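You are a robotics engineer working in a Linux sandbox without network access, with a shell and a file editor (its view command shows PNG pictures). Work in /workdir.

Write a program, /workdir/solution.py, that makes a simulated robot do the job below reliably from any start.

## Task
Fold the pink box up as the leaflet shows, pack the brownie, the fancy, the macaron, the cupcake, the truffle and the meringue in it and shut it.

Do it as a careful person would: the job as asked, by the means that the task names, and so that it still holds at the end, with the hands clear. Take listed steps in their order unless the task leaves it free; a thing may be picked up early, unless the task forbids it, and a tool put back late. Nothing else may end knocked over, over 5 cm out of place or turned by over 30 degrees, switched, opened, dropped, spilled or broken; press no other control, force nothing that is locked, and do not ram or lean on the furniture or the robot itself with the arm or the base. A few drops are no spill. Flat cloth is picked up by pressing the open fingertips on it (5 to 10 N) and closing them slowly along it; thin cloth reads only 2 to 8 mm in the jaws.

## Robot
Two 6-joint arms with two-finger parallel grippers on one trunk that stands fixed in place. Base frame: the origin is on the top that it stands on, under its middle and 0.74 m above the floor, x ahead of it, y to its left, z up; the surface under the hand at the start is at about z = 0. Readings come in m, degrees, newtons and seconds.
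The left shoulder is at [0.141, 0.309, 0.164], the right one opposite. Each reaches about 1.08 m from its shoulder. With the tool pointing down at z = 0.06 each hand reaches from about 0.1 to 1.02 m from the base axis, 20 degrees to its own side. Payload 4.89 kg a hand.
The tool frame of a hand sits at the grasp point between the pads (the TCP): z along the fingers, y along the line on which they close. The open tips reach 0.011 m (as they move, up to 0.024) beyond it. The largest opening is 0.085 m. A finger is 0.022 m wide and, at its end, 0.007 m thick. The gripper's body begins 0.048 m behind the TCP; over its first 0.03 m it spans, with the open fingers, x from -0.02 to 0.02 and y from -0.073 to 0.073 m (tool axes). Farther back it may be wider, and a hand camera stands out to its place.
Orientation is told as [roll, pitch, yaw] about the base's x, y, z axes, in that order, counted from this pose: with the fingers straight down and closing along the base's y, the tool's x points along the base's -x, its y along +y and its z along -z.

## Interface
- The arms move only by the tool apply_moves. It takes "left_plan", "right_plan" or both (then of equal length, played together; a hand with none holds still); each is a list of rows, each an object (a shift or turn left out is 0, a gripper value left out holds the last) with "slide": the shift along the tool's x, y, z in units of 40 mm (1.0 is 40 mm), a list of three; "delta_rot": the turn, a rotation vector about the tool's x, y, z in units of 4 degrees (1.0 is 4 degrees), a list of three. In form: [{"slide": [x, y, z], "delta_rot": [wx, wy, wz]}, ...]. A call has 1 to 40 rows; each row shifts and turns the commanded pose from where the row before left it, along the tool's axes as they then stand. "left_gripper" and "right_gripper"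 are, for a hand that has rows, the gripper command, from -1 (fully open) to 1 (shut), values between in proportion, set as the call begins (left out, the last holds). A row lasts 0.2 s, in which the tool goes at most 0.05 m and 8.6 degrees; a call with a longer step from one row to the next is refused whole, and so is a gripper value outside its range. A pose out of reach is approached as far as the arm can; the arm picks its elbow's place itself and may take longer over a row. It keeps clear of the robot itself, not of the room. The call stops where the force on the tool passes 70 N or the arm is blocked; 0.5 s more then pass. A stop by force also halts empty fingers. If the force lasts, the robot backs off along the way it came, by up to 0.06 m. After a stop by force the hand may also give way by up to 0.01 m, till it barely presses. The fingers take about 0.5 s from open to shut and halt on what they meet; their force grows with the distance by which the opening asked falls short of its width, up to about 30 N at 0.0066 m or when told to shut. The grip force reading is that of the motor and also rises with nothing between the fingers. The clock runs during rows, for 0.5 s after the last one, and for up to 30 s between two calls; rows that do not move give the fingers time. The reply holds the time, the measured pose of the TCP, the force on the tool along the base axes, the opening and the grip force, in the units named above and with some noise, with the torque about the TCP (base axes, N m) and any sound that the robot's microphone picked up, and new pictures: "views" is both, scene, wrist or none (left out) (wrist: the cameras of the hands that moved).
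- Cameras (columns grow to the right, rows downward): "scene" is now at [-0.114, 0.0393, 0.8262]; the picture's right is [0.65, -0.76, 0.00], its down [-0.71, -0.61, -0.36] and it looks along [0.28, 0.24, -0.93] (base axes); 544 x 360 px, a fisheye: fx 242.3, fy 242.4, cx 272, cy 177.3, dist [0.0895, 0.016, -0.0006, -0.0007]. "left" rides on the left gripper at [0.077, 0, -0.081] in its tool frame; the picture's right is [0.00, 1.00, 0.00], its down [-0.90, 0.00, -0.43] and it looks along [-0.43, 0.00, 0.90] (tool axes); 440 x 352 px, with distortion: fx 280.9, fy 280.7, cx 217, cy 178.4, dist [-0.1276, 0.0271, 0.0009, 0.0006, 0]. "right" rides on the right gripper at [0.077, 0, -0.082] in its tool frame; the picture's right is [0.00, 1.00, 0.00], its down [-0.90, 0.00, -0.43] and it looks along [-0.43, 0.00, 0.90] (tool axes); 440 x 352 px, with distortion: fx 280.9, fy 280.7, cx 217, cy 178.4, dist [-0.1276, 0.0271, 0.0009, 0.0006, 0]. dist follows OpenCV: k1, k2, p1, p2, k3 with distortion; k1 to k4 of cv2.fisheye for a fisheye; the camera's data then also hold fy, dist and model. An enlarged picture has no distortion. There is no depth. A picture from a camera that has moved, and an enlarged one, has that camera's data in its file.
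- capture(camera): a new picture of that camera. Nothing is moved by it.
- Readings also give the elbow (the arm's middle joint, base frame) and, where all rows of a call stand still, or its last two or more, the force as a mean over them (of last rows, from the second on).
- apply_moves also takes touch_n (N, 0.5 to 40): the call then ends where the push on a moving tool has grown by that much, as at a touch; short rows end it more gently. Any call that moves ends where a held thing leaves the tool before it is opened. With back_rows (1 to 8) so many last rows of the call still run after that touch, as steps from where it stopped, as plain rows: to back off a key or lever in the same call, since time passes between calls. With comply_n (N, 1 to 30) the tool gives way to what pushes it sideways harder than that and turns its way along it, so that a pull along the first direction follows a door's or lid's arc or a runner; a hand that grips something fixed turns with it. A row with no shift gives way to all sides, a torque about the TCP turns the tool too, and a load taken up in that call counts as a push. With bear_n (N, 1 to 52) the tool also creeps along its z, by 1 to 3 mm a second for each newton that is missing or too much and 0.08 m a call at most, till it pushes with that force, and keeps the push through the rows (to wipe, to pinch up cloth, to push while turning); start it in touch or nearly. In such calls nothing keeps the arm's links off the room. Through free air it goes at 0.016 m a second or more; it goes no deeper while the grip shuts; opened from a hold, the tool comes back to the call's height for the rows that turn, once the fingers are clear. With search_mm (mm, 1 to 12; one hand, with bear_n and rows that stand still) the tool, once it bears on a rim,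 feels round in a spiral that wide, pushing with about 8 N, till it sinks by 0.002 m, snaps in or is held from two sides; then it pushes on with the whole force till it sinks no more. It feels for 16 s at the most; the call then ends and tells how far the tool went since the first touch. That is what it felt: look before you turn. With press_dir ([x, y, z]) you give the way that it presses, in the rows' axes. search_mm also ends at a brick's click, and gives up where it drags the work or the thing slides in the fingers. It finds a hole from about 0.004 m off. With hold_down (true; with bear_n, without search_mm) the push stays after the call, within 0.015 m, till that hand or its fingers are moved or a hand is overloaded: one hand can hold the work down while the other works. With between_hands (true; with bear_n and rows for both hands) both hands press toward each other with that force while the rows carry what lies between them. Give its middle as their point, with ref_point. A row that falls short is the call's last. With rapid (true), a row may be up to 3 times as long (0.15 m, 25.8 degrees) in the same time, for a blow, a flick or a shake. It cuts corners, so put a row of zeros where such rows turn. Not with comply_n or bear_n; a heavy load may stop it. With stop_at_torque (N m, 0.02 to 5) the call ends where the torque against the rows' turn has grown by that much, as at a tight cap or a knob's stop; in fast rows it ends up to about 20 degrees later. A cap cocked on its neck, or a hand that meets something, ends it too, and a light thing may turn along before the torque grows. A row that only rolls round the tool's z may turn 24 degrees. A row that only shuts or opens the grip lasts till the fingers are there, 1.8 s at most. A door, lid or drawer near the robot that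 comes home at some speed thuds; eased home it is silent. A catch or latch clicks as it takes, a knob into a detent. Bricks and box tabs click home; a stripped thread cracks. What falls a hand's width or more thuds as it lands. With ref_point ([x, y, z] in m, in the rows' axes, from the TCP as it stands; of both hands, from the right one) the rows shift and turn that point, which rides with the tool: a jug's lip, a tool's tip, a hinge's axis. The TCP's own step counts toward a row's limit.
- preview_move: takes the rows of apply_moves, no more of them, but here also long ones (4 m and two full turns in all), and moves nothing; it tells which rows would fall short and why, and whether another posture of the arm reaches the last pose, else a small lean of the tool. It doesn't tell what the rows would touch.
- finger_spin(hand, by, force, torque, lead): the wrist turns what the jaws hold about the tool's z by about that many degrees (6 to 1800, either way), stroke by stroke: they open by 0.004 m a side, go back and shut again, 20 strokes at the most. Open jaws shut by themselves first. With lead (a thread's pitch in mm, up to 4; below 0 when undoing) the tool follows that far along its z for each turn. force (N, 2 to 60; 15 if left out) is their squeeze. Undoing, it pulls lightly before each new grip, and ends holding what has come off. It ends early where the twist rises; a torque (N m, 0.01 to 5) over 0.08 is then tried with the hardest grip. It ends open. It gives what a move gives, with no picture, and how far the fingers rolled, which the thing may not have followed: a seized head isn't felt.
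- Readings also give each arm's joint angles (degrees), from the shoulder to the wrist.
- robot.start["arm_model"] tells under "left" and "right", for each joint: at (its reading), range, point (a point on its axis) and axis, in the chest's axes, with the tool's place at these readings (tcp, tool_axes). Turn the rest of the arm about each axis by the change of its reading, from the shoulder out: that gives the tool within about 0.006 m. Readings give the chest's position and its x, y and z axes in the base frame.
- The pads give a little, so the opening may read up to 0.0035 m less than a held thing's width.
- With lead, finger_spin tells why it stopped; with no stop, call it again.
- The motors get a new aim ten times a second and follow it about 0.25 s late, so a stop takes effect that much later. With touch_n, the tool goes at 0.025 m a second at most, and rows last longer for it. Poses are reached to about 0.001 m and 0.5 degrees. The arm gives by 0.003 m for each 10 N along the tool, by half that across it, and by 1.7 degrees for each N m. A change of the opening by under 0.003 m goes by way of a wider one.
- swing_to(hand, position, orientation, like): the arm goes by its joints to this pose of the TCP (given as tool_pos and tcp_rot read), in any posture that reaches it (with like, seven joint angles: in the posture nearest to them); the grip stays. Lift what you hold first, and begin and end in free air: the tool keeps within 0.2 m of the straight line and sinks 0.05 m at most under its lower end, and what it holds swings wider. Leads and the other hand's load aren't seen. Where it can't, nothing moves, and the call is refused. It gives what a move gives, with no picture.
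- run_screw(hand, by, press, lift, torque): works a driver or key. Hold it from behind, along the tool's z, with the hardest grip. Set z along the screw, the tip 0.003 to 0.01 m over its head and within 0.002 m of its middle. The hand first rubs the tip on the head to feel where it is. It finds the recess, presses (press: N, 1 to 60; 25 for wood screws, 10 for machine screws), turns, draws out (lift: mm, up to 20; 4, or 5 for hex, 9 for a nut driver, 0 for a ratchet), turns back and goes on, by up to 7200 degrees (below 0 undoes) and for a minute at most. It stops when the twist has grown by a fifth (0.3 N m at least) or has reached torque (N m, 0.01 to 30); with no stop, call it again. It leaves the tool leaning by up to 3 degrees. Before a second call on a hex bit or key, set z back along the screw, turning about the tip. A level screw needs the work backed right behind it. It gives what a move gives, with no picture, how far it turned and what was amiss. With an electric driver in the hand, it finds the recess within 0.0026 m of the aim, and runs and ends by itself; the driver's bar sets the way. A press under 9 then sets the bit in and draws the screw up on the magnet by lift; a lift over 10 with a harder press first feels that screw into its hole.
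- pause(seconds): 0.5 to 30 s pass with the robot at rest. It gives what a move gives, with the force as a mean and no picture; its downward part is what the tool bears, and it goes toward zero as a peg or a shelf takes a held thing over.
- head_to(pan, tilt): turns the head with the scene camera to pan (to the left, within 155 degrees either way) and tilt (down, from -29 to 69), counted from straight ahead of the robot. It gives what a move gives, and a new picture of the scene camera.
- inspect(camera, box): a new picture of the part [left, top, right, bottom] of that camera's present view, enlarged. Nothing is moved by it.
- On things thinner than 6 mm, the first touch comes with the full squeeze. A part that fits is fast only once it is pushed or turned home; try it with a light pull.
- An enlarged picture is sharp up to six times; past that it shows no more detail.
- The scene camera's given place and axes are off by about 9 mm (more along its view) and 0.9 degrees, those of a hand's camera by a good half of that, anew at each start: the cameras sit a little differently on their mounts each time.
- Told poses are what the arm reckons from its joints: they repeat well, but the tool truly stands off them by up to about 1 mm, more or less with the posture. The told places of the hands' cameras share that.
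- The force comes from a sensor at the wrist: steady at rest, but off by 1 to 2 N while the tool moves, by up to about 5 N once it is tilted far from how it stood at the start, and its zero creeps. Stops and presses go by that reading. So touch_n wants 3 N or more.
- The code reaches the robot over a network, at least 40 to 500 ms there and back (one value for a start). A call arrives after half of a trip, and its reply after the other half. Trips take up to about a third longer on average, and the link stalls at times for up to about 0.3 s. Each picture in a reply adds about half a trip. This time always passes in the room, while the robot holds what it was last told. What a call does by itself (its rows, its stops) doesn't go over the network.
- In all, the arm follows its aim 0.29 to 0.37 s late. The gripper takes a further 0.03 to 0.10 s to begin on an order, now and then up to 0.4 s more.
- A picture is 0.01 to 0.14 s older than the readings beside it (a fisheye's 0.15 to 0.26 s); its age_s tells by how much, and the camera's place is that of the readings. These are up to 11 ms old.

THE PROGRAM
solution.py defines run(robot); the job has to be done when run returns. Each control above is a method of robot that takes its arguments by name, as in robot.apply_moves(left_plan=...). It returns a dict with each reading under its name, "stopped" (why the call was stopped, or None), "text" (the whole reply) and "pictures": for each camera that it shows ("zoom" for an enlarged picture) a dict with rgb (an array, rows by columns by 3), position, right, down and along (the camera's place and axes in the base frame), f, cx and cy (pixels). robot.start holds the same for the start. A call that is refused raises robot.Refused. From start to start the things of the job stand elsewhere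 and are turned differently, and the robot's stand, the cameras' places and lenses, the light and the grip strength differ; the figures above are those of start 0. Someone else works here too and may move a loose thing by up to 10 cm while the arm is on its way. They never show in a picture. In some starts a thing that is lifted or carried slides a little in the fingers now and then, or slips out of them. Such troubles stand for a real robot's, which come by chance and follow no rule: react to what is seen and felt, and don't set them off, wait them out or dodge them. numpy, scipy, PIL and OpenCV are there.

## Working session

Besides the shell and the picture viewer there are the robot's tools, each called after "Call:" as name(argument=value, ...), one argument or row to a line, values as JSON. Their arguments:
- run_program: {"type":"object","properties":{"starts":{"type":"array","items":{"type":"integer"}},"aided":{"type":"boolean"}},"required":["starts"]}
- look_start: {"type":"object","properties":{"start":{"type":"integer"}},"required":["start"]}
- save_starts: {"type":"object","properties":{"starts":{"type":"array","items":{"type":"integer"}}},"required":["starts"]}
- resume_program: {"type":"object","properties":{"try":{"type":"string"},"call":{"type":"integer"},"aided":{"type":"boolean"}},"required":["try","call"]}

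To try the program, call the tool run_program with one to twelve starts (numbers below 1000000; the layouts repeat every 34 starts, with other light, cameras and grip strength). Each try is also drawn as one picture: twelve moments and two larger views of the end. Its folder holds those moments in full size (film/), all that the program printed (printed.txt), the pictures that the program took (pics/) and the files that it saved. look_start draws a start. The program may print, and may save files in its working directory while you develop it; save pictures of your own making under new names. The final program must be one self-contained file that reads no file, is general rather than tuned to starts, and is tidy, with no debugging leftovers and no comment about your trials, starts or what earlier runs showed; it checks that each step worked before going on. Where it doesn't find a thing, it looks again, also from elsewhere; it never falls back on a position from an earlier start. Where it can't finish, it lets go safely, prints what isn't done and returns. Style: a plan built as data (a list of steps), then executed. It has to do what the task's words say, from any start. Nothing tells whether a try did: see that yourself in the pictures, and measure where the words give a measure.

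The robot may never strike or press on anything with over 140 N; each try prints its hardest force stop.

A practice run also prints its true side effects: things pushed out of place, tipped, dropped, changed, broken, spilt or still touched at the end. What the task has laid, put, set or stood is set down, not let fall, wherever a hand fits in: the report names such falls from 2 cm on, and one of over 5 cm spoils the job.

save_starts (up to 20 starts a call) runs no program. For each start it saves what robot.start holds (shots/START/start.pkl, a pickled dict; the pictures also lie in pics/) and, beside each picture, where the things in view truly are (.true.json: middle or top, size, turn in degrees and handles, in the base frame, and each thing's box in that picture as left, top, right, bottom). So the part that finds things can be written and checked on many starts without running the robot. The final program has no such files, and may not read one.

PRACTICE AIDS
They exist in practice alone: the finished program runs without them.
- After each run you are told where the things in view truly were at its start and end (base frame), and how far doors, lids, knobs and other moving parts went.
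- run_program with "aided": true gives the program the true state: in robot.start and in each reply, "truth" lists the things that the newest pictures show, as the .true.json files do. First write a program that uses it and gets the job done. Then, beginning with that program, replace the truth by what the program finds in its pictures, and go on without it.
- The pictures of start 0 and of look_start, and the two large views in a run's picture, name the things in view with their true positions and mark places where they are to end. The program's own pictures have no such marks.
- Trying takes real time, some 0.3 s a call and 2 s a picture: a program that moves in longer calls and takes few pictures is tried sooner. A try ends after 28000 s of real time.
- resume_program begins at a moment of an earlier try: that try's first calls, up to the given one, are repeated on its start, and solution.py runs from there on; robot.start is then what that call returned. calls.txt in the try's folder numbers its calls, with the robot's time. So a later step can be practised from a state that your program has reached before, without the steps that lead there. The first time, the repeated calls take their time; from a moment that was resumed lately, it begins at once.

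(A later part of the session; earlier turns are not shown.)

Call:
run_program(
  starts=[68,69,70,71,72,73,74,75,76,77,78,79],
  aided=true,
)

```text
start 68: the program ran to its end; ended at 993 s after 799 calls; force stops 0; side effects: none; picture: runs/071_start68/film.png
truly, at the start (base frame, m): pink box middle [0.028, -0.153, 0.001], turned 171.0 degrees; brownie middle [0.132, 0.234, 0.011], turned 96.0 degrees; pink box inside top [0.028, -0.154, 0.002], turned 171.0 degrees; fancy middle [0.0, 0.118, 0.012], turned 76.0 degrees; macaron middle [-0.007, 0.282, 0.012], turned 158.0 degrees; cupcake middle [0.516, 0.293, 0.018], turned 25.0 degrees; truffle middle [0.435, 0.336, 0.013], turned -91.0 degrees; meringue middle [0.117, 0.109, 0.016], turned 134.0 degrees; leaflet middle [0.391, -0.153, 0.133], turned -83.0 degrees
truly, at the end (base frame, m): plug middle [0.2, 0.39, 0.014], turned -168.0 degrees; pink box left back ear middle [0.029, -0.269, 0.027], turned to 89.5 degrees (shut 90.0, open 0.0); pink box back wall middle [0.026, -0.196, 0.027], turned to 87.7 degrees (shut 90.0, open 0.0); pink box right back ear middle [0.03, -0.123, 0.027], turned to 89.5 degrees (shut 90.0, open 0.0); pink box lid middle [0.101, -0.196, 0.053], turned to 92.3 degrees (shut 90.0, open 0.0); pink box left lid wing middle [0.105, -0.293, 0.033], turned to 92.4 degrees (shut 90.0, open 0.0)
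truly, parts that move: pink box right back ear turns from 90 (shut) to 0 (open) degrees: 0 at the start, -80.2 to 158.6 on the way, 89.5 at the end; pink box right lid wing turns from 90 (shut) to 0 (open) degrees: 0 at the start, 0 to 161.6 on the way, 93.3 at the end; pink box right side turns from 90 (shut) to 0 (open) degrees: 0 at the start, 0 to 163.6 on the way, 90.1 at the end; pink box back wall turns from 90 (shut) to 0 (open) degrees: -0 at the start, -0.3 to 90.5 on the way, 87.7 at the end; pink box lid turns from 90 (shut) to 0 (open) degrees: 0 at the start, 0 to 92.3 on the way, 92.3 at the end; pink box lid flap turns from 90 (shut) to 0 (open) degrees: 0 at the start, 0 to 106.9 on the way, 87.5 at the end; pink box right front ear turns from 90 (shut) to 0 (open) degrees: -0 at the start, -78.3 to 157.6 on the way, 89.6 at the end; pink box left front ear turns from 90 (shut) to 0 (open) degrees: -0 at the start, -77.6 to 158.4 on the way, 90 at the end
 #1 around [7.8 9.5 1.5] 11 8 6 17 16 10
 #2 around [-0.9  1.5  0.5] 3 2 3 4 5 2
The box is folded, packed and shut.
.1 |br .7 1.5 1.2 |fa .9 1.3 |ma 1.9 2.0 |ma 2.2 2.8 |cu 2.1 2.0 |tr .0 1.1 1.2 |me .0 .0 .0 .8 .7 .1

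start 69: the program ran to its end; ended at 1275 s after 761 calls; force stops 0; side effects: none; picture: runs/071_start69/film.png
truly, at the start (base frame, m): pink box middle [0.087, -0.188, 0.001], turned 142.0 degrees; brownie middle [0.273, 0.003, 0.011], turned 0.0 degrees; pink box inside top [0.087, -0.189, 0.002], turned 142.0 degrees; fancy middle [0.224, 0.186, 0.012], turned -25.0 degrees; macaron middle [0.438, 0.157, 0.012], turned -136.0 degrees; cupcake middle [0.524, 0.252, 0.018], turned -9.0 degrees; truffle middle [0.555, 0.369, 0.013], turned -21.0 degrees; meringue middle [0.217, 0.278, 0.016], turned 19.0 degrees; leaflet middle [0.429, -0.22, 0.133], turned -85.0 degrees; pink box left front ear middle [0.253, -0.183, 0.001], turned to -0.0 degrees (shut 90.0, open 0.0); pink box inner wall middle [0.188, -0.061, 0.001], turned to -0.0 degrees (shut 90.0, open 0.0)
truly, at the end (base frame, m): plug middle [0.25, 0.39, 0.014], turned -168.0 degrees; pink box back wall middle [0.03, -0.195, 0.027], turned to 87.7 degrees (shut 90.0, open 0.0); pink box right back ear middle [0.033, -0.122, 0.027], turned to 89.5 degrees (shut 90.0, open 0.0); pink box lid middle [0.105, -0.196, 0.052], turned to 93.2 degrees (shut 90.0, open 0.0); pink box left lid wing middle [0.108, -0.292, 0.031], turned to 93.2 degrees (shut 90.0, open 0.0)
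truly, parts that move: pink box left front ear turns from 90 (shut) to 0 (open) degrees: -0 at the start, -76.1 to 158.3 on the way, 90.2 at the end; pink box inner wall turns from 90 (shut) to 0 (open) degrees: -0 at the start, -0 to 106.5 on the way, 91.2 at the end; pink box right lid wing turns from 90 (shut) to 0 (open) degrees: 0 at the start, 0 to 162.3 on the way, 94.8 at the end; pink box right back ear turns from 90 (shut) to 0 (open) degrees: 0 at the start, -80.2 to 158.1 on the way, 89.5 at the end; pink box lid flap turns from 90 (shut) to 0 (open) degrees: 0 at the start, 0 to 106.8 on the way, 86.7 at the end; pink box lid turns from 90 (shut) to 0 (open) degrees: -0 at the start, -0 to 93.2 on the way, 93.2 at the end; pink box back wall turns from 90 (shut) to 0 (open) degrees: -0 at the start, -0.3 to 90.5 on the way, 87.7 at the end; pink box right side turns from 90 (shut) to 0 (open) degrees: 0 at the start, 0 to 163.5 on the way, 90.3 at the end
 #1 around [7.7 9.  0.8] 11 10 15 17 18 11
 #2 around [ 0.8  0.5 -0.3] 1 1 2 3 3 2
 #44 535s [ 0.2  0.6 -0.3] q0.94 fw43/0
 #68 brownie z96 [nan nan nan] q0.43
The box is folded, packed and shut.
.1 |br 1.1 1.1 |fa 2.0 1.8 |ma .7 .4 2.5 2.8 |cu 1.8 2.1 |tr 1.7 1.7 |me .4 2.1 1.7 .1

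start 70: the program ran to its end; ended at 893 s after 765 calls; force stops 0; side effects: none; picture: runs/071_start70/film.png
truly, at the start (base frame, m): pink box middle [0.078, -0.175, 0.001], turned 167.0 degrees; brownie middle [0.433, 0.093, 0.011], turned -58.0 degrees; pink box inside top [0.078, -0.176, 0.002], turned 167.0 degrees; fancy middle [0.199, 0.126, 0.012], turned -144.0 degrees; macaron middle [0.354, -0.005, 0.012], turned 18.0 degrees; cupcake middle [0.296, 0.218, 0.018], turned 61.0 degrees; truffle middle [0.455, 0.395, 0.013], turned 105.0 degrees; meringue middle [0.472, 0.318, 0.016], turned -130.0 degrees; leaflet middle [0.414, -0.34, 0.133], turned -105.0 degrees; plug middle [0.25, 0.34, 0.014], turned -168.0 degrees; pink box left front ear middle [0.226, -0.101, 0.001], turned to -0.0 degrees (shut 90.0, open 0.0); pink box left side middle [0.202, -0.204, 0.001], turned to 0.0 degrees (shut 90.0, open 0.0)
truly, at the end (base frame, m): plug middle [0.25, 0.34, 0.014], turned -168.0 degrees; pink box back wall middle [0.029, -0.197, 0.027], turned to 87.7 degrees (shut 90.0, open 0.0); pink box right back ear middle [0.032, -0.124, 0.027], turned to 89.5 degrees (shut 90.0, open 0.0); pink box lid middle [0.104, -0.197, 0.053], turned to 92.4 degrees (shut 90.0, open 0.0); pink box left lid wing middle [0.108, -0.294, 0.032], turned to 92.0 degrees (shut 90.0, open 0.0)
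truly, parts that move: pink box left front ear turns from 90 (shut) to 0 (open) degrees: -0 at the start, -75.8 to 157.7 on the way, 90.2 at the end; pink box left side turns from 90 (shut) to 0 (open) degrees: 0 at the start, 0 to 162.7 on the way, 90.1 at the end; pink box right back ear turns from 90 (shut) to 0 (open) degrees: 0 at the start, -79.9 to 159.1 on the way, 89.5 at the end; pink box right lid wing turns from 90 (shut) to 0 (open) degrees: 0 at the start, 0 to 158.5 on the way, 91.5 at the end; pink box right side turns from 90 (shut) to 0 (open) degrees: 0 at the start, 0 to 163.5 on the way, 90 at the end; pink box lid turns from 90 (shut) to 0 (open) degrees: 0 at the start, 0 to 92.4 on the way, 92.4 at the end; pink box back wall turns from 90 (shut) to 0 (open) degrees: -0 at the start, -0.4 to 90.5 on the way, 87.7 at the end; pink box right front ear turns from 90 (shut) to 0 (open) degrees: -0 at the start, -78 to 157.8 on the way, 89.6 at the end
 #1 around [  5.  -10.   -1.1] 16 14 15 16 18 17
 #2 around [-0.7  2.5 -0.6] 2 2 1 2 2 3
  !! ['stopped in row 16 (left hand): the held thing left the tool; the comma']
399 L16 o20.9 g1.5 F[0,0,0] B[ 108. -181. -36.] t0 iw=62 fw=89 wt=99 rfe=90 lfe=90 rs=90 ls=90 rbe=92
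 #77 fancy z25 [-2.5 -0.6  7.8] q0.80
 #81 fancy z102 [-3.3  1.4 -1.2] q1.01
The box is folded, packed and shut.
.0 |br 1.6 1.1 |fa 2.2 1.9 |ma 2.4 2.5 |cu 2.4 2.4 |tr .1 1.2 1.1 |me .3 .0 .1 .6 1.8 1.4 .1

start 71: the program ran to its end; ended at 1389 s after 865 calls; force stops 0; side effects: taste brownie broken; taste cupcake broken; picture: runs/071_start71/film.png
truly, at the start (base frame, m): pink box middle [0.152, -0.25, 0.001], turned 178.0 degrees; brownie middle [0.348, 0.095, 0.011], turned -62.0 degrees; pink box inside top [0.152, -0.251, 0.002], turned 178.0 degrees; fancy middle [0.019, 0.157, 0.012], turned -146.0 degrees; macaron middle [0.381, 0.004, 0.012], turned 34.0 degrees; cupcake middle [0.42, 0.401, 0.018], turned -161.0 degrees; meringue middle [0.462, 0.159, 0.016], turned -152.0 degrees; leaflet middle [0.443, -0.281, 0.133], turned -104.0 degrees; pink box left front ear middle [0.283, -0.149, 0.001], turned to -0.0 degrees (shut 90.0, open 0.0)
truly, at the end (base frame, m): plug middle [0.25, 0.34, 0.014], turned -168.0 degrees; pink box back wall middle [0.027, -0.196, 0.027], turned to 87.7 degrees (shut 90.0, open 0.0); pink box right back ear middle [0.03, -0.123, 0.027], turned to 89.5 degrees (shut 90.0, open 0.0); pink box lid middle [0.102, -0.196, 0.053], turned to 92.0 degrees (shut 90.0, open 0.0); pink box left lid wing middle [0.106, -0.293, 0.033], turned to 92.4 degrees (shut 90.0, open 0.0)
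truly, parts that move: pink box left front ear turns from 90 (shut) to 0 (open) degrees: -0 at the start, -77.1 to 158.1 on the way, 90.1 at the end; pink box right side turns from 90 (shut) to 0 (open) degrees: 0 at the start, 0 to 163.7 on the way, 90.4 at the end; pink box right front ear turns from 90 (shut) to 0 (open) degrees: -0 at the start, -78.9 to 157.4 on the way, 89.6 at the end; pink box right back ear turns from 90 (shut) to 0 (open) degrees: 0 at the start, -80.9 to 158.8 on the way, 89.5 at the end; pink box inner wall turns from 90 (shut) to 0 (open) degrees: -0 at the start, -0 to 93.9 on the way, 88 at the end; pink box wall top turns from 90 (shut) to 0 (open) degrees: -0 at the start, -0.6 to 102.2 on the way, 91.2 at the end; pink box front wall turns from 90 (shut) to 0 (open) degrees: -0 at the start, -1.4 to 90.5 on the way, 89.5 at the end; pink box left side turns from 90 (shut) to 0 (open) degrees: 0 at the start, 0 to 163.1 on the way, 90.3 at the end
 #1 around [33.1 13.1  1.2] 26 21 26 19 14 25
 #2 around [-0.7  1.5 -0.5] 2 1 2 2 2 1
 #73 holds brownie False q-0.00 slip2 z0 o31.2 g0.1
Could not pack the brownie: the brownie has slipped out of the fingers.
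 #74 holds brownie False q-0.00 slip6 z0 o31.2 g0.1
 #75 around [ 0.8  0.5 -0.1] 1 1 2 2 2 1
The box is folded, packed and shut.
.0 |br 2.6 2.3 |br .0 .0 .1 .9 .3 .7 1.5 1.2 |fa 1.2 1.6 |ma 3.0 2.9 |cu .1 .2 .5 1.2 .8 |tr 1.8 1.7 |tr 1.1 1.4 |me .5 2.1 2.1 .1

start 72: the program ran to its end; ended at 1186 s after 835 calls; force stops 0; side effects: none; picture: runs/071_start72/film.png
truly, at the start (base frame, m): pink box middle [0.136, -0.165, 0.001], turned 166.0 degrees; brownie middle [0.333, 0.246, 0.011], turned 86.0 degrees; pink box inside top [0.135, -0.167, 0.002], turned 166.0 degrees; fancy middle [0.064, 0.079, 0.012], turned -73.0 degrees; macaron middle [0.206, 0.279, 0.012], turned 124.0 degrees; cupcake middle [0.252, 0.131, 0.018], turned -58.0 degrees; truffle middle [0.475, 0.405, 0.013], turned -94.0 degrees; meringue middle [0.373, 0.431, 0.016], turned 157.0 degrees; leaflet middle [0.441, -0.117, 0.133], turned -90.0 degrees; pink box left front ear middle [0.285, -0.093, 0.001], turned to -0.0 degrees (shut 90.0, open 0.0); pink box inner wall middle [0.175, -0.008, 0.001], turned to -0.0 degrees (shut 90.0, open 0.0); pink box wall top middle [0.169, -0.035, 0.001], turned to -0.0 degrees (shut 90.0, open 0.0); pink box front wall middle [0.162, -0.063, 0.001], turned to -0.0 degrees (shut 90.0, open 0.0); pink box left side middle [0.259, -0.197, 0.001], turned to 0.0 degrees (shut 90.0, open 0.0); plug middle [0.25, 0.39, 0.014], turned -168.0 degrees; pink box right front ear middle [0.039, -0.031, 0.001], turned to -0.0 degrees (shut 90.0, open 0.0)
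truly, at the end (base frame, m): plug middle [0.25, 0.39, 0.014], turned -168.0 degrees; pink box left back ear middle [0.03, -0.269, 0.027], turned to 89.5 degrees (shut 90.0, open 0.0); pink box back wall middle [0.027, -0.196, 0.027], turned to 87.7 degrees (shut 90.0, open 0.0); pink box right back ear middle [0.03, -0.123, 0.027], turned to 89.5 degrees (shut 90.0, open 0.0); pink box lid middle [0.102, -0.196, 0.052], turned to 93.1 degrees (shut 90.0, open 0.0); pink box left lid wing middle [0.106, -0.292, 0.031], turned to 92.1 degrees (shut 90.0, open 0.0)
truly, parts that move: pink box left front ear turns from 90 (shut) to 0 (open) degrees: -0 at the start, -77.8 to 158.2 on the way, 90.3 at the end; pink box inner wall turns from 90 (shut) to 0 (open) degrees: -0 at the start, -0 to 105.4 on the way, 91.4 at the end; pink box wall top turns from 90 (shut) to 0 (open) degrees: -0 at the start, -0.2 to 102 on the way, 87.8 at the end; pink box front wall turns from 90 (shut) to 0 (open) degrees: -0 at the start, -2.2 to 90.5 on the way, 89.5 at the end; pink box left side turns from 90 (shut) to 0 (open) degrees: 0 at the start, 0 to 163.4 on the way, 90.1 at the end; pink box right front ear turns from 90 (shut) to 0 (open) degrees: -0 at the start, -77.6 to 158 on the way, 89.6 at the end; pink box right lid wing turns from 90 (shut) to 0 (open) degrees: 0 at the start, 0 to 162.3 on the way, 94.1 at the end; pink box right back ear turns from 90 (shut) to 0 (open) degrees: 0 at the start, -79.3 to 157.9 on the way, 89.5 at the end
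 #1 around [12.1  6.9  0.5] 11 12 7 10 10 nan
 #2 around [-0.5  0.6 -0.1] 2 1 3 2 2 nan
 #79 fancy z95 [-0.8 -0.6  0.7] q0.51
 #99 cupcake z102 [15.   0.2  0. ] q0.86
Could not pack the cupcake: the cupcake is not where it was set down.
 #100 around [-0.9  3.9  1. ] nan nan 1 nan 2 nan
The box is folded, packed and shut.
|fa 1.8 1.9 .1 |br 1.0 1.4 |fa 1.4 1.3 |ma 3.5 3.3 |cu 3.7 3.2 |cu 1.6 1.2 |tr .7 2.2 2.0 |me .2 .3 .8 1.3 .1

start 73: the program ran to its end; ended at 958 s after 745 calls; force stops 0; side effects: none; picture: runs/071_start73/film.png
truly, at the start (base frame, m): pink box middle [0.153, -0.22, 0.001], turned -163.0 degrees; brownie middle [0.277, 0.119, 0.011], turned -112.0 degrees; pink box inside top [0.153, -0.221, 0.002], turned -163.0 degrees; fancy middle [0.079, 0.086, 0.012], turned 49.0 degrees; macaron middle [0.002, 0.201, 0.012], turned -130.0 degrees; cupcake middle [0.314, -0.002, 0.018], turned 120.0 degrees; truffle middle [0.55, 0.304, 0.013], turned 152.0 degrees; meringue middle [0.418, 0.326, 0.016], turned -57.0 degrees; leaflet middle [0.482, -0.302, 0.133], turned -98.0 degrees; pink box left side middle [0.274, -0.183, 0.001], turned to 0.0 degrees (shut 90.0, open 0.0); pink box left back ear middle [0.305, -0.283, 0.001], turned to 0.0 degrees (shut 90.0, open 0.0); pink box left front ear middle [0.243, -0.081, 0.001], turned to -0.0 degrees (shut 90.0, open 0.0)
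truly, at the end (base frame, m): plug middle [0.25, 0.34, 0.014], turned -168.0 degrees; pink box left back ear middle [0.03, -0.268, 0.027], turned to 89.5 degrees (shut 90.0, open 0.0); pink box back wall middle [0.027, -0.195, 0.027], turned to 87.7 degrees (shut 90.0, open 0.0); pink box right back ear middle [0.03, -0.122, 0.027], turned to 89.5 degrees (shut 90.0, open 0.0); pink box lid middle [0.102, -0.195, 0.052], turned to 93.2 degrees (shut 90.0, open 0.0); pink box left lid wing middle [0.106, -0.291, 0.031], turned to 92.8 degrees (shut 90.0, open 0.0)
truly, parts that move: pink box left side turns from 90 (shut) to 0 (open) degrees: 0 at the start, 0 to 163 on the way, 90.1 at the end; pink box left back ear turns from 90 (shut) to 0 (open) degrees: 0 at the start, -78.4 to 158.4 on the way, 89.5 at the end; pink box left front ear turns from 90 (shut) to 0 (open) degrees: -0 at the start, -76.7 to 157.6 on the way, 90.1 at the end; pink box right front ear turns from 90 (shut) to 0 (open) degrees: -0 at the start, -78.7 to 158.1 on the way, 89.6 at the end; pink box right side turns from 90 (shut) to 0 (open) degrees: 0 at the start, 0 to 163.7 on the way, 90.5 at the end; pink box right back ear turns from 90 (shut) to 0 (open) degrees: 0 at the start, -80.7 to 158.2 on the way, 89.5 at the end; pink box wall top turns from 90 (shut) to 0 (open) degrees: -0 at the start, -0.7 to 101.2 on the way, 89.7 at the end; pink box inner wall turns from 90 (shut) to 0 (open) degrees: -0 at the start, -0 to 96.5 on the way, 89.5 at the end
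 #1 around [-11.2  -1.7   0.4] 12 12 16 11 14 14
 #2 around [-1.1  0.7 -0.1] 1 1 1 0 1 2
The box is folded, packed and shut.
.0 |br .5 3.2 3.1 |fa 1.2 1.0 |ma .9 .8 |cu 2.8 2.5 |tr 1.3 1.3 |me 1.0 1.1 .1

start 74: the program ran to its end; ended at 960 s after 764 calls; force stops 0; side effects: none; picture: runs/071_start74/film.png
truly, at the start (base frame, m): pink box middle [0.076, -0.219, 0.001], turned -154.0 degrees; brownie middle [0.033, 0.099, 0.011], turned 54.0 degrees; pink box inside top [0.076, -0.22, 0.002], turned -154.0 degrees; fancy middle [0.114, 0.216, 0.012], turned 127.0 degrees; macaron middle [0.373, 0.182, 0.012], turned 153.0 degrees; cupcake middle [0.179, 0.131, 0.018], turned 46.0 degrees; truffle middle [0.472, 0.347, 0.013], turned -87.0 degrees; meringue middle [0.515, 0.25, 0.016], turned 108.0 degrees; plug middle [0.25, 0.34, 0.014], turned -168.0 degrees; leaflet middle [0.435, -0.222, 0.133], turned -94.0 degrees; pink box left side middle [0.19, -0.163, 0.001], turned to 0.0 degrees (shut 90.0, open 0.0); pink box left front ear middle [0.143, -0.068, 0.001], turned to -0.0 degrees (shut 90.0, open 0.0)
truly, at the end (base frame, m): plug middle [0.25, 0.34, 0.014], turned -168.0 degrees; pink box back wall middle [0.027, -0.195, 0.027], turned to 87.7 degrees (shut 90.0, open 0.0); pink box right back ear middle [0.03, -0.122, 0.027], turned to 89.5 degrees (shut 90.0, open 0.0); pink box lid middle [0.102, -0.195, 0.053], turned to 92.4 degrees (shut 90.0, open 0.0); pink box left lid wing middle [0.105, -0.292, 0.032], turned to 92.4 degrees (shut 90.0, open 0.0)
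truly, parts that move: pink box left side turns from 90 (shut) to 0 (open) degrees: 0 at the start, 0 to 163.2 on the way, 90.2 at the end; pink box left front ear turns from 90 (shut) to 0 (open) degrees: -0 at the start, -77.1 to 158.2 on the way, 90.1 at the end; pink box right front ear turns from 90 (shut) to 0 (open) degrees: -0 at the start, -77.7 to 158.1 on the way, 89.6 at the end; pink box right side turns from 90 (shut) to 0 (open) degrees: 0 at the start, 0 to 163.3 on the way, 90.2 at the end; pink box front wall turns from 90 (shut) to 0 (open) degrees: -0 at the start, -2.7 to 90.5 on the way, 89.5 at the end; pink box wall top turns from 90 (shut) to 0 (open) degrees: -0 at the start, -0.3 to 101.5 on the way, 90.8 at the end; pink box inner wall turns from 90 (shut) to 0 (open) degrees: -0 at the start, -0 to 97.9 on the way, 88.5 at the end; pink box right back ear turns from 90 (shut) to 0 (open) degrees: 0 at the start, -79.5 to 157.9 on the way, 89.5 at the end
 #1 around [-6.3 -7.3 -0.7] 9 10 15 12 18 18
 #2 around [-1.5  0.2  0.1] 1 3 0 1 2 2
The box is folded, packed and shut.
.0 |br 1.4 1.5 |fa 1.2 1.1 |ma .7 .5 1.4 1.3 |cu 1.3 1.0 |tr .3 1.0 1.2 |me .0 .1 1.1 .8 .0

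start 75: the program ran to its end; ended at 1140 s after 759 calls; force stops 0; side effects: none; picture: runs/071_start75/film.png
truly, at the start (base frame, m): pink box middle [0.091, -0.235, 0.001], turned 144.0 degrees; brownie middle [0.343, 0.194, 0.011], turned -63.0 degrees; pink box inside top [0.091, -0.236, 0.002], turned 144.0 degrees; fancy middle [0.122, 0.15, 0.012], turned 151.0 degrees; macaron middle [0.212, 0.219, 0.012], turned -157.0 degrees; cupcake middle [0.447, 0.112, 0.018], turned -55.0 degrees; truffle middle [0.428, 0.236, 0.013], turned 84.0 degrees; meringue middle [0.351, 0.31, 0.016], turned 100.0 degrees; leaflet middle [0.43, -0.188, 0.133], turned -96.0 degrees; plug middle [0.25, 0.34, 0.014], turned -168.0 degrees; pink box left front ear middle [0.257, -0.225, 0.001], turned to -0.0 degrees (shut 90.0, open 0.0)
truly, at the end (base frame, m): pink box middle [0.108, -0.194, 0.001], turned 90.0 degrees; plug middle [0.25, 0.34, 0.014], turned -168.0 degrees; pink box left back ear middle [0.03, -0.267, 0.027], turned to 89.5 degrees (shut 90.0, open 0.0); pink box back wall middle [0.027, -0.194, 0.027], turned to 87.7 degrees (shut 90.0, open 0.0); pink box right back ear middle [0.031, -0.121, 0.027], turned to 89.5 degrees (shut 90.0, open 0.0); pink box lid middle [0.102, -0.194, 0.052], turned to 92.7 degrees (shut 90.0, open 0.0); pink box left lid wing middle [0.106, -0.29, 0.032], turned to 93.2 degrees (shut 90.0, open 0.0)
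truly, parts that move: pink box left front ear turns from 90 (shut) to 0 (open) degrees: -0 at the start, -76.4 to 158.1 on the way, 90.1 at the end; pink box right lid wing turns from 90 (shut) to 0 (open) degrees: 0 at the start, 0 to 161.6 on the way, 94.1 at the end; pink box right back ear turns from 90 (shut) to 0 (open) degrees: 0 at the start, -78.1 to 158.4 on the way, 89.5 at the end; pink box right side turns from 90 (shut) to 0 (open) degrees: 0 at the start, 0 to 162.9 on the way, 89.9 at the end; pink box lid turns from 90 (shut) to 0 (open) degrees: -0 at the start, -0.1 to 92.7 on the way, 92.7 at the end; pink box lid flap turns from 90 (shut) to 0 (open) degrees: 0 at the start, 0 to 109.9 on the way, 87.1 at the end; pink box back wall turns from 90 (shut) to 0 (open) degrees: -0 at the start, -0.2 to 90.5 on the way, 87.7 at the end; pink box wall top turns from 90 (shut) to 0 (open) degrees: -0 at the start, -0.3 to 101.9 on the way, 88.8 at the end
 #1 around [ 9.3 -8.3 -0.1] 9 11 9 7 8 8
 #2 around [-0.  -0.6 -0.4] 1 1 2 2 1 2
The box is folded, packed and shut.
.1 |br 1.2 1.0 |fa 1.6 1.3 |ma 2.1 2.2 |cu 1.4 1.5 |tr .6 1.3 1.3 |me .1 .0 .3 2.0 2.2 .1

start 76: the program ran to its end; ended at 994 s after 754 calls; force stops 0; side effects: none; picture: runs/071_start76/film.png
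truly, at the start (base frame, m): pink box middle [0.054, -0.177, 0.001], turned 173.0 degrees; brownie middle [0.112, 0.189, 0.011], turned 94.0 degrees; pink box inside top [0.054, -0.178, 0.002], turned 173.0 degrees; fancy middle [0.416, 0.036, 0.012], turned 150.0 degrees; macaron middle [0.286, 0.035, 0.012], turned -124.0 degrees; cupcake middle [0.571, 0.273, 0.018], turned 173.0 degrees; truffle middle [0.48, 0.365, 0.013], turned 57.0 degrees; meringue middle [0.393, 0.193, 0.016], turned -8.0 degrees; leaflet middle [0.446, -0.24, 0.133], turned -79.0 degrees; plug middle [0.25, 0.34, 0.014], turned -168.0 degrees; pink box left front ear middle [0.192, -0.086, 0.001], turned to -0.0 degrees (shut 90.0, open 0.0)
truly, at the end (base frame, m): plug middle [0.25, 0.34, 0.014], turned -168.0 degrees; pink box back wall middle [0.027, -0.196, 0.027], turned to 87.7 degrees (shut 90.0, open 0.0); pink box right back ear middle [0.03, -0.122, 0.027], turned to 89.5 degrees (shut 90.0, open 0.0); pink box lid middle [0.102, -0.195, 0.052], turned to 92.7 degrees (shut 90.0, open 0.0); pink box left lid wing middle [0.106, -0.292, 0.032], turned to 92.5 degrees (shut 90.0, open 0.0)
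truly, parts that move: pink box left front ear turns from 90 (shut) to 0 (open) degrees: -0 at the start, -77.3 to 158.6 on the way, 90.1 at the end; pink box right back ear turns from 90 (shut) to 0 (open) degrees: 0 at the start, -79.9 to 158.4 on the way, 89.5 at the end; pink box right lid wing turns from 90 (shut) to 0 (open) degrees: 0 at the start, 0 to 160.4 on the way, 93 at the end; pink box right side turns from 90 (shut) to 0 (open) degrees: 0 at the start, 0 to 163.5 on the way, 89.9 at the end; pink box right front ear turns from 90 (shut) to 0 (open) degrees: -0 at the start, -78 to 158 on the way, 89.6 at the end; pink box back wall turns from 90 (shut) to 0 (open) degrees: -0 at the start, -0.7 to 90.5 on the way, 87.7 at the end; pink box lid turns from 90 (shut) to 0 (open) degrees: 0 at the start, 0 to 92.7 on the way, 92.7 at the end; pink box wall top turns from 90 (shut) to 0 (open) degrees: -0 at the start, -0.8 to 101.9 on the way, 87.9 at the end
 #1 around [-10.8   1.   -0. ] 14 20 19 26 25 21
 #2 around [-1.5  1.6  0. ] 2 1 2 2 2 2
  !! ['stopped in row 8 (left hand): the held thing left the tool; the comman']
793 L17 o36.5 g1.4 F[0,1,-1] R17 o0.0 g31.5 F[0,0,1] B[ 138. -187. -89.] t0 lf=50 llw=93 rlw=93 rfe=90 lbe=91
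The box is folded, packed and shut.
.1 |br 1.2 .9 |fa .7 6.1 6.4 |ma .3 2.4 2.4 |cu 1.5 1.3 |tr .0 .1 1.9 2.0 |me .0 1.2 1.2 .0

start 77: the program ran to its end; ended at 899 s after 755 calls; force stops 0; side effects: none; picture: runs/071_start77/film.png
truly, at the start (base frame, m): pink box middle [0.092, -0.216, 0.001], turned 142.0 degrees; brownie middle [0.374, 0.208, 0.011], turned -149.0 degrees; pink box inside top [0.091, -0.217, 0.002], turned 142.0 degrees; fancy middle [0.154, 0.236, 0.012], turned -97.0 degrees; macaron middle [0.294, 0.187, 0.012], turned 166.0 degrees; cupcake middle [0.345, 0.301, 0.018], turned -139.0 degrees; truffle middle [0.463, 0.442, 0.013], turned 104.0 degrees; meringue middle [0.483, 0.242, 0.016], turned 171.0 degrees; leaflet middle [0.405, -0.222, 0.133], turned -87.0 degrees; pink box inner wall middle [0.191, -0.088, 0.001], turned to -0.0 degrees (shut 90.0, open 0.0); pink box left front ear middle [0.258, -0.209, 0.001], turned to -0.0 degrees (shut 90.0, open 0.0); pink box wall top middle [0.174, -0.11, 0.001], turned to -0.0 degrees (shut 90.0, open 0.0)
truly, at the end (base frame, m): plug middle [0.2, 0.34, 0.014], turned -168.0 degrees; pink box back wall middle [0.03, -0.196, 0.027], turned to 87.7 degrees (shut 90.0, open 0.0); pink box right back ear middle [0.032, -0.123, 0.027], turned to 89.5 degrees (shut 90.0, open 0.0); pink box lid middle [0.105, -0.196, 0.052], turned to 92.8 degrees (shut 90.0, open 0.0); pink box left lid wing middle [0.109, -0.292, 0.032], turned to 93.0 degrees (shut 90.0, open 0.0)
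truly, parts that move: pink box inner wall turns from 90 (shut) to 0 (open) degrees: -0 at the start, -0 to 105.1 on the way, 89.8 at the end; pink box left front ear turns from 90 (shut) to 0 (open) degrees: -0 at the start, -75.5 to 158.5 on the way, 90.7 at the end; pink box wall top turns from 90 (shut) to 0 (open) degrees: -0 at the start, -0.6 to 102.1 on the way, 89.4 at the end; pink box right lid wing turns from 90 (shut) to 0 (open) degrees: 0 at the start, 0 to 162.2 on the way, 93.8 at the end; pink box right back ear turns from 90 (shut) to 0 (open) degrees: 0 at the start, -81.6 to 158.5 on the way, 89.5 at the end; pink box lid turns from 90 (shut) to 0 (open) degrees: 0 at the start, 0 to 92.8 on the way, 92.8 at the end; pink box lid flap turns from 90 (shut) to 0 (open) degrees: 0 at the start, 0 to 102.1 on the way, 87.1 at the end; pink box right side turns from 90 (shut) to 0 (open) degrees: 0 at the start, 0 to 164 on the way, 90.2 at the end
 #1 around [ 0.8 11.6  1.2] 16 13 15 16 19 19
 #2 around [0.7 0.2 0.3] 1 2 1 1 2 2
 #44 381s [0.2 0.2 0.3] q0.96 fw43/0
The box is folded, packed and shut.
.0 |br 1.4 1.3 |fa 1.1 .8 |ma 2.8 2.7 |cu 2.0 1.4 |tr .1 1.2 .9 |me .1 .1 1.9 1.7 .1

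start 78: the program ran to its end; ended at 990 s after 745 calls; force stops 0; side effects: none; picture: runs/071_start78/film.png
truly, at the start (base frame, m): pink box middle [0.072, -0.18, 0.001], turned -170.0 degrees; brownie middle [0.48, 0.008, 0.011], turned -73.0 degrees; pink box inside top [0.072, -0.181, 0.002], turned -170.0 degrees; fancy middle [0.344, 0.028, 0.012], turned -136.0 degrees; macaron middle [0.202, 0.08, 0.012], turned 119.0 degrees; cupcake middle [0.196, 0.172, 0.018], turned 35.0 degrees; truffle middle [0.478, 0.221, 0.013], turned -1.0 degrees; meringue middle [0.408, 0.251, 0.016], turned -32.0 degrees; leaflet middle [0.421, -0.3, 0.133], turned -90.0 degrees; plug middle [0.25, 0.34, 0.014], turned -168.0 degrees; pink box left side middle [0.197, -0.158, 0.001], turned to 0.0 degrees (shut 90.0, open 0.0)
truly, at the end (base frame, m): plug middle [0.25, 0.34, 0.014], turned -168.0 degrees; pink box back wall middle [0.025, -0.196, 0.027], turned to 87.7 degrees (shut 90.0, open 0.0); pink box right back ear middle [0.028, -0.123, 0.027], turned to 89.5 degrees (shut 90.0, open 0.0); pink box lid middle [0.1, -0.195, 0.053], turned to 92.2 degrees (shut 90.0, open 0.0); pink box left lid wing middle [0.104, -0.292, 0.033], turned to 92.7 degrees (shut 90.0, open 0.0); pink box left side middle [0.106, -0.296, 0.027], turned to 90.1 degrees (shut 90.0, open 0.0)
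truly, parts that move: pink box left side turns from 90 (shut) to 0 (open) degrees: 0 at the start, 0 to 163.4 on the way, 90.1 at the end; pink box right side turns from 90 (shut) to 0 (open) degrees: 0 at the start, 0 to 163.5 on the way, 90.2 at the end; pink box right back ear turns from 90 (shut) to 0 (open) degrees: 0 at the start, -80.1 to 158.8 on the way, 89.5 at the end; pink box right front ear turns from 90 (shut) to 0 (open) degrees: -0 at the start, -78.2 to 157.6 on the way, 89.6 at the end; pink box right lid wing turns from 90 (shut) to 0 (open) degrees: 0 at the start, 0 to 159.2 on the way, 92.3 at the end; pink box left front ear turns from 90 (shut) to 0 (open) degrees: -0 at the start, -77.8 to 158.1 on the way, 90 at the end; pink box wall top turns from 90 (shut) to 0 (open) degrees: -0 at the start, -0.6 to 101.9 on the way, 89.8 at the end; pink box front wall turns from 90 (shut) to 0 (open) degrees: -0 at the start, -2.2 to 90.5 on the way, 89.5 at the end
 #1 around [-6.8 10.9 -0.7] 7 7 8 7 4 5
 #2 around [-1.3  1.7 -0.3] 2 1 2 2 2 2
 #73 fancy z95 [0.4 0.9 1.1] q0.57
The box is folded, packed and shut.
.1 |br 1.3 1.3 |fa 1.2 1.0 |ma 2.1 1.8 |cu 1.2 1.3 |tr .0 .7 2.1 1.4 |me 1.2 1.0 .1

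start 79: the program ran to its end; ended at 1072 s after 788 calls; force stops 0; side effects: none; picture: runs/071_start79/film.png
truly, at the start (base frame, m): pink box middle [0.102, -0.176, 0.001], turned -171.0 degrees; brownie middle [0.316, 0.255, 0.011], turned 32.0 degrees; pink box inside top [0.102, -0.178, 0.002], turned -171.0 degrees; fancy middle [0.08, 0.21, 0.012], turned 143.0 degrees; macaron middle [0.225, 0.05, 0.012], turned -107.0 degrees; cupcake middle [0.446, 0.087, 0.018], turned -100.0 degrees; truffle middle [0.5, 0.239, 0.013], turned -21.0 degrees; meringue middle [0.356, 0.428, 0.016], turned -75.0 degrees; leaflet middle [0.466, -0.183, 0.133], turned -84.0 degrees; pink box left front ear middle [0.211, -0.051, 0.001], turned to -0.0 degrees (shut 90.0, open 0.0); pink box left side middle [0.228, -0.157, 0.001], turned to 0.0 degrees (shut 90.0, open 0.0); plug middle [0.25, 0.34, 0.014], turned -168.0 degrees; pink box left back ear middle [0.244, -0.26, 0.001], turned to 0.0 degrees (shut 90.0, open 0.0)
truly, at the end (base frame, m): pink box middle [0.109, -0.195, 0.001], turned 90.0 degrees; plug middle [0.25, 0.34, 0.014], turned -168.0 degrees; pink box left back ear middle [0.031, -0.268, 0.027], turned to 89.5 degrees (shut 90.0, open 0.0); pink box back wall middle [0.028, -0.195, 0.027], turned to 87.7 degrees (shut 90.0, open 0.0); pink box right back ear middle [0.031, -0.122, 0.027], turned to 89.5 degrees (shut 90.0, open 0.0); pink box lid middle [0.103, -0.195, 0.053], turned to 92.3 degrees (shut 90.0, open 0.0); pink box left lid wing middle [0.107, -0.292, 0.033], turned to 92.9 degrees (shut 90.0, open 0.0)
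truly, parts that move: pink box left front ear turns from 90 (shut) to 0 (open) degrees: -0 at the start, -77.4 to 158.1 on the way, 90.2 at the end; pink box left side turns from 90 (shut) to 0 (open) degrees: 0 at the start, 0 to 163.3 on the way, 90.1 at the end; pink box left back ear turns from 90 (shut) to 0 (open) degrees: 0 at the start, -79.3 to 158.6 on the way, 89.5 at the end; pink box right side turns from 90 (shut) to 0 (open) degrees: 0 at the start, 0 to 163.9 on the way, 90.1 at the end; pink box right front ear turns from 90 (shut) to 0 (open) degrees: -0 at the start, -79.2 to 157.8 on the way, 89.6 at the end; pink box right back ear turns from 90 (shut) to 0 (open) degrees: 0 at the start, -81.4 to 158.2 on the way, 89.5 at the end; pink box right lid wing turns from 90 (shut) to 0 (open) degrees: 0 at the start, 0 to 162.1 on the way, 94.1 at the end; pink box wall top turns from 90 (shut) to 0 (open) degrees: -0 at the start, -0.7 to 99.6 on the way, 89.8 at the end
 #1 around [-0.9  4.4 -0.3] 6 8 4 3 5 nan
 #2 around [ 0.1  0.4 -0.1] 1 3 0 1 1 nan
 #20 238s [0.2 0.9 0.3] q0.96 rfe96/92
The box is folded, packed and shut.
.0 |br 1.4 1.6 |fa 1.2 .9 |ma .1 .3 1.4 1.5 |cu 1.4 1.2 |tr .1 .9 1.2 |me .0 .1 .4 .1 .0 1.0 .1 1.7 1.7 .1
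```

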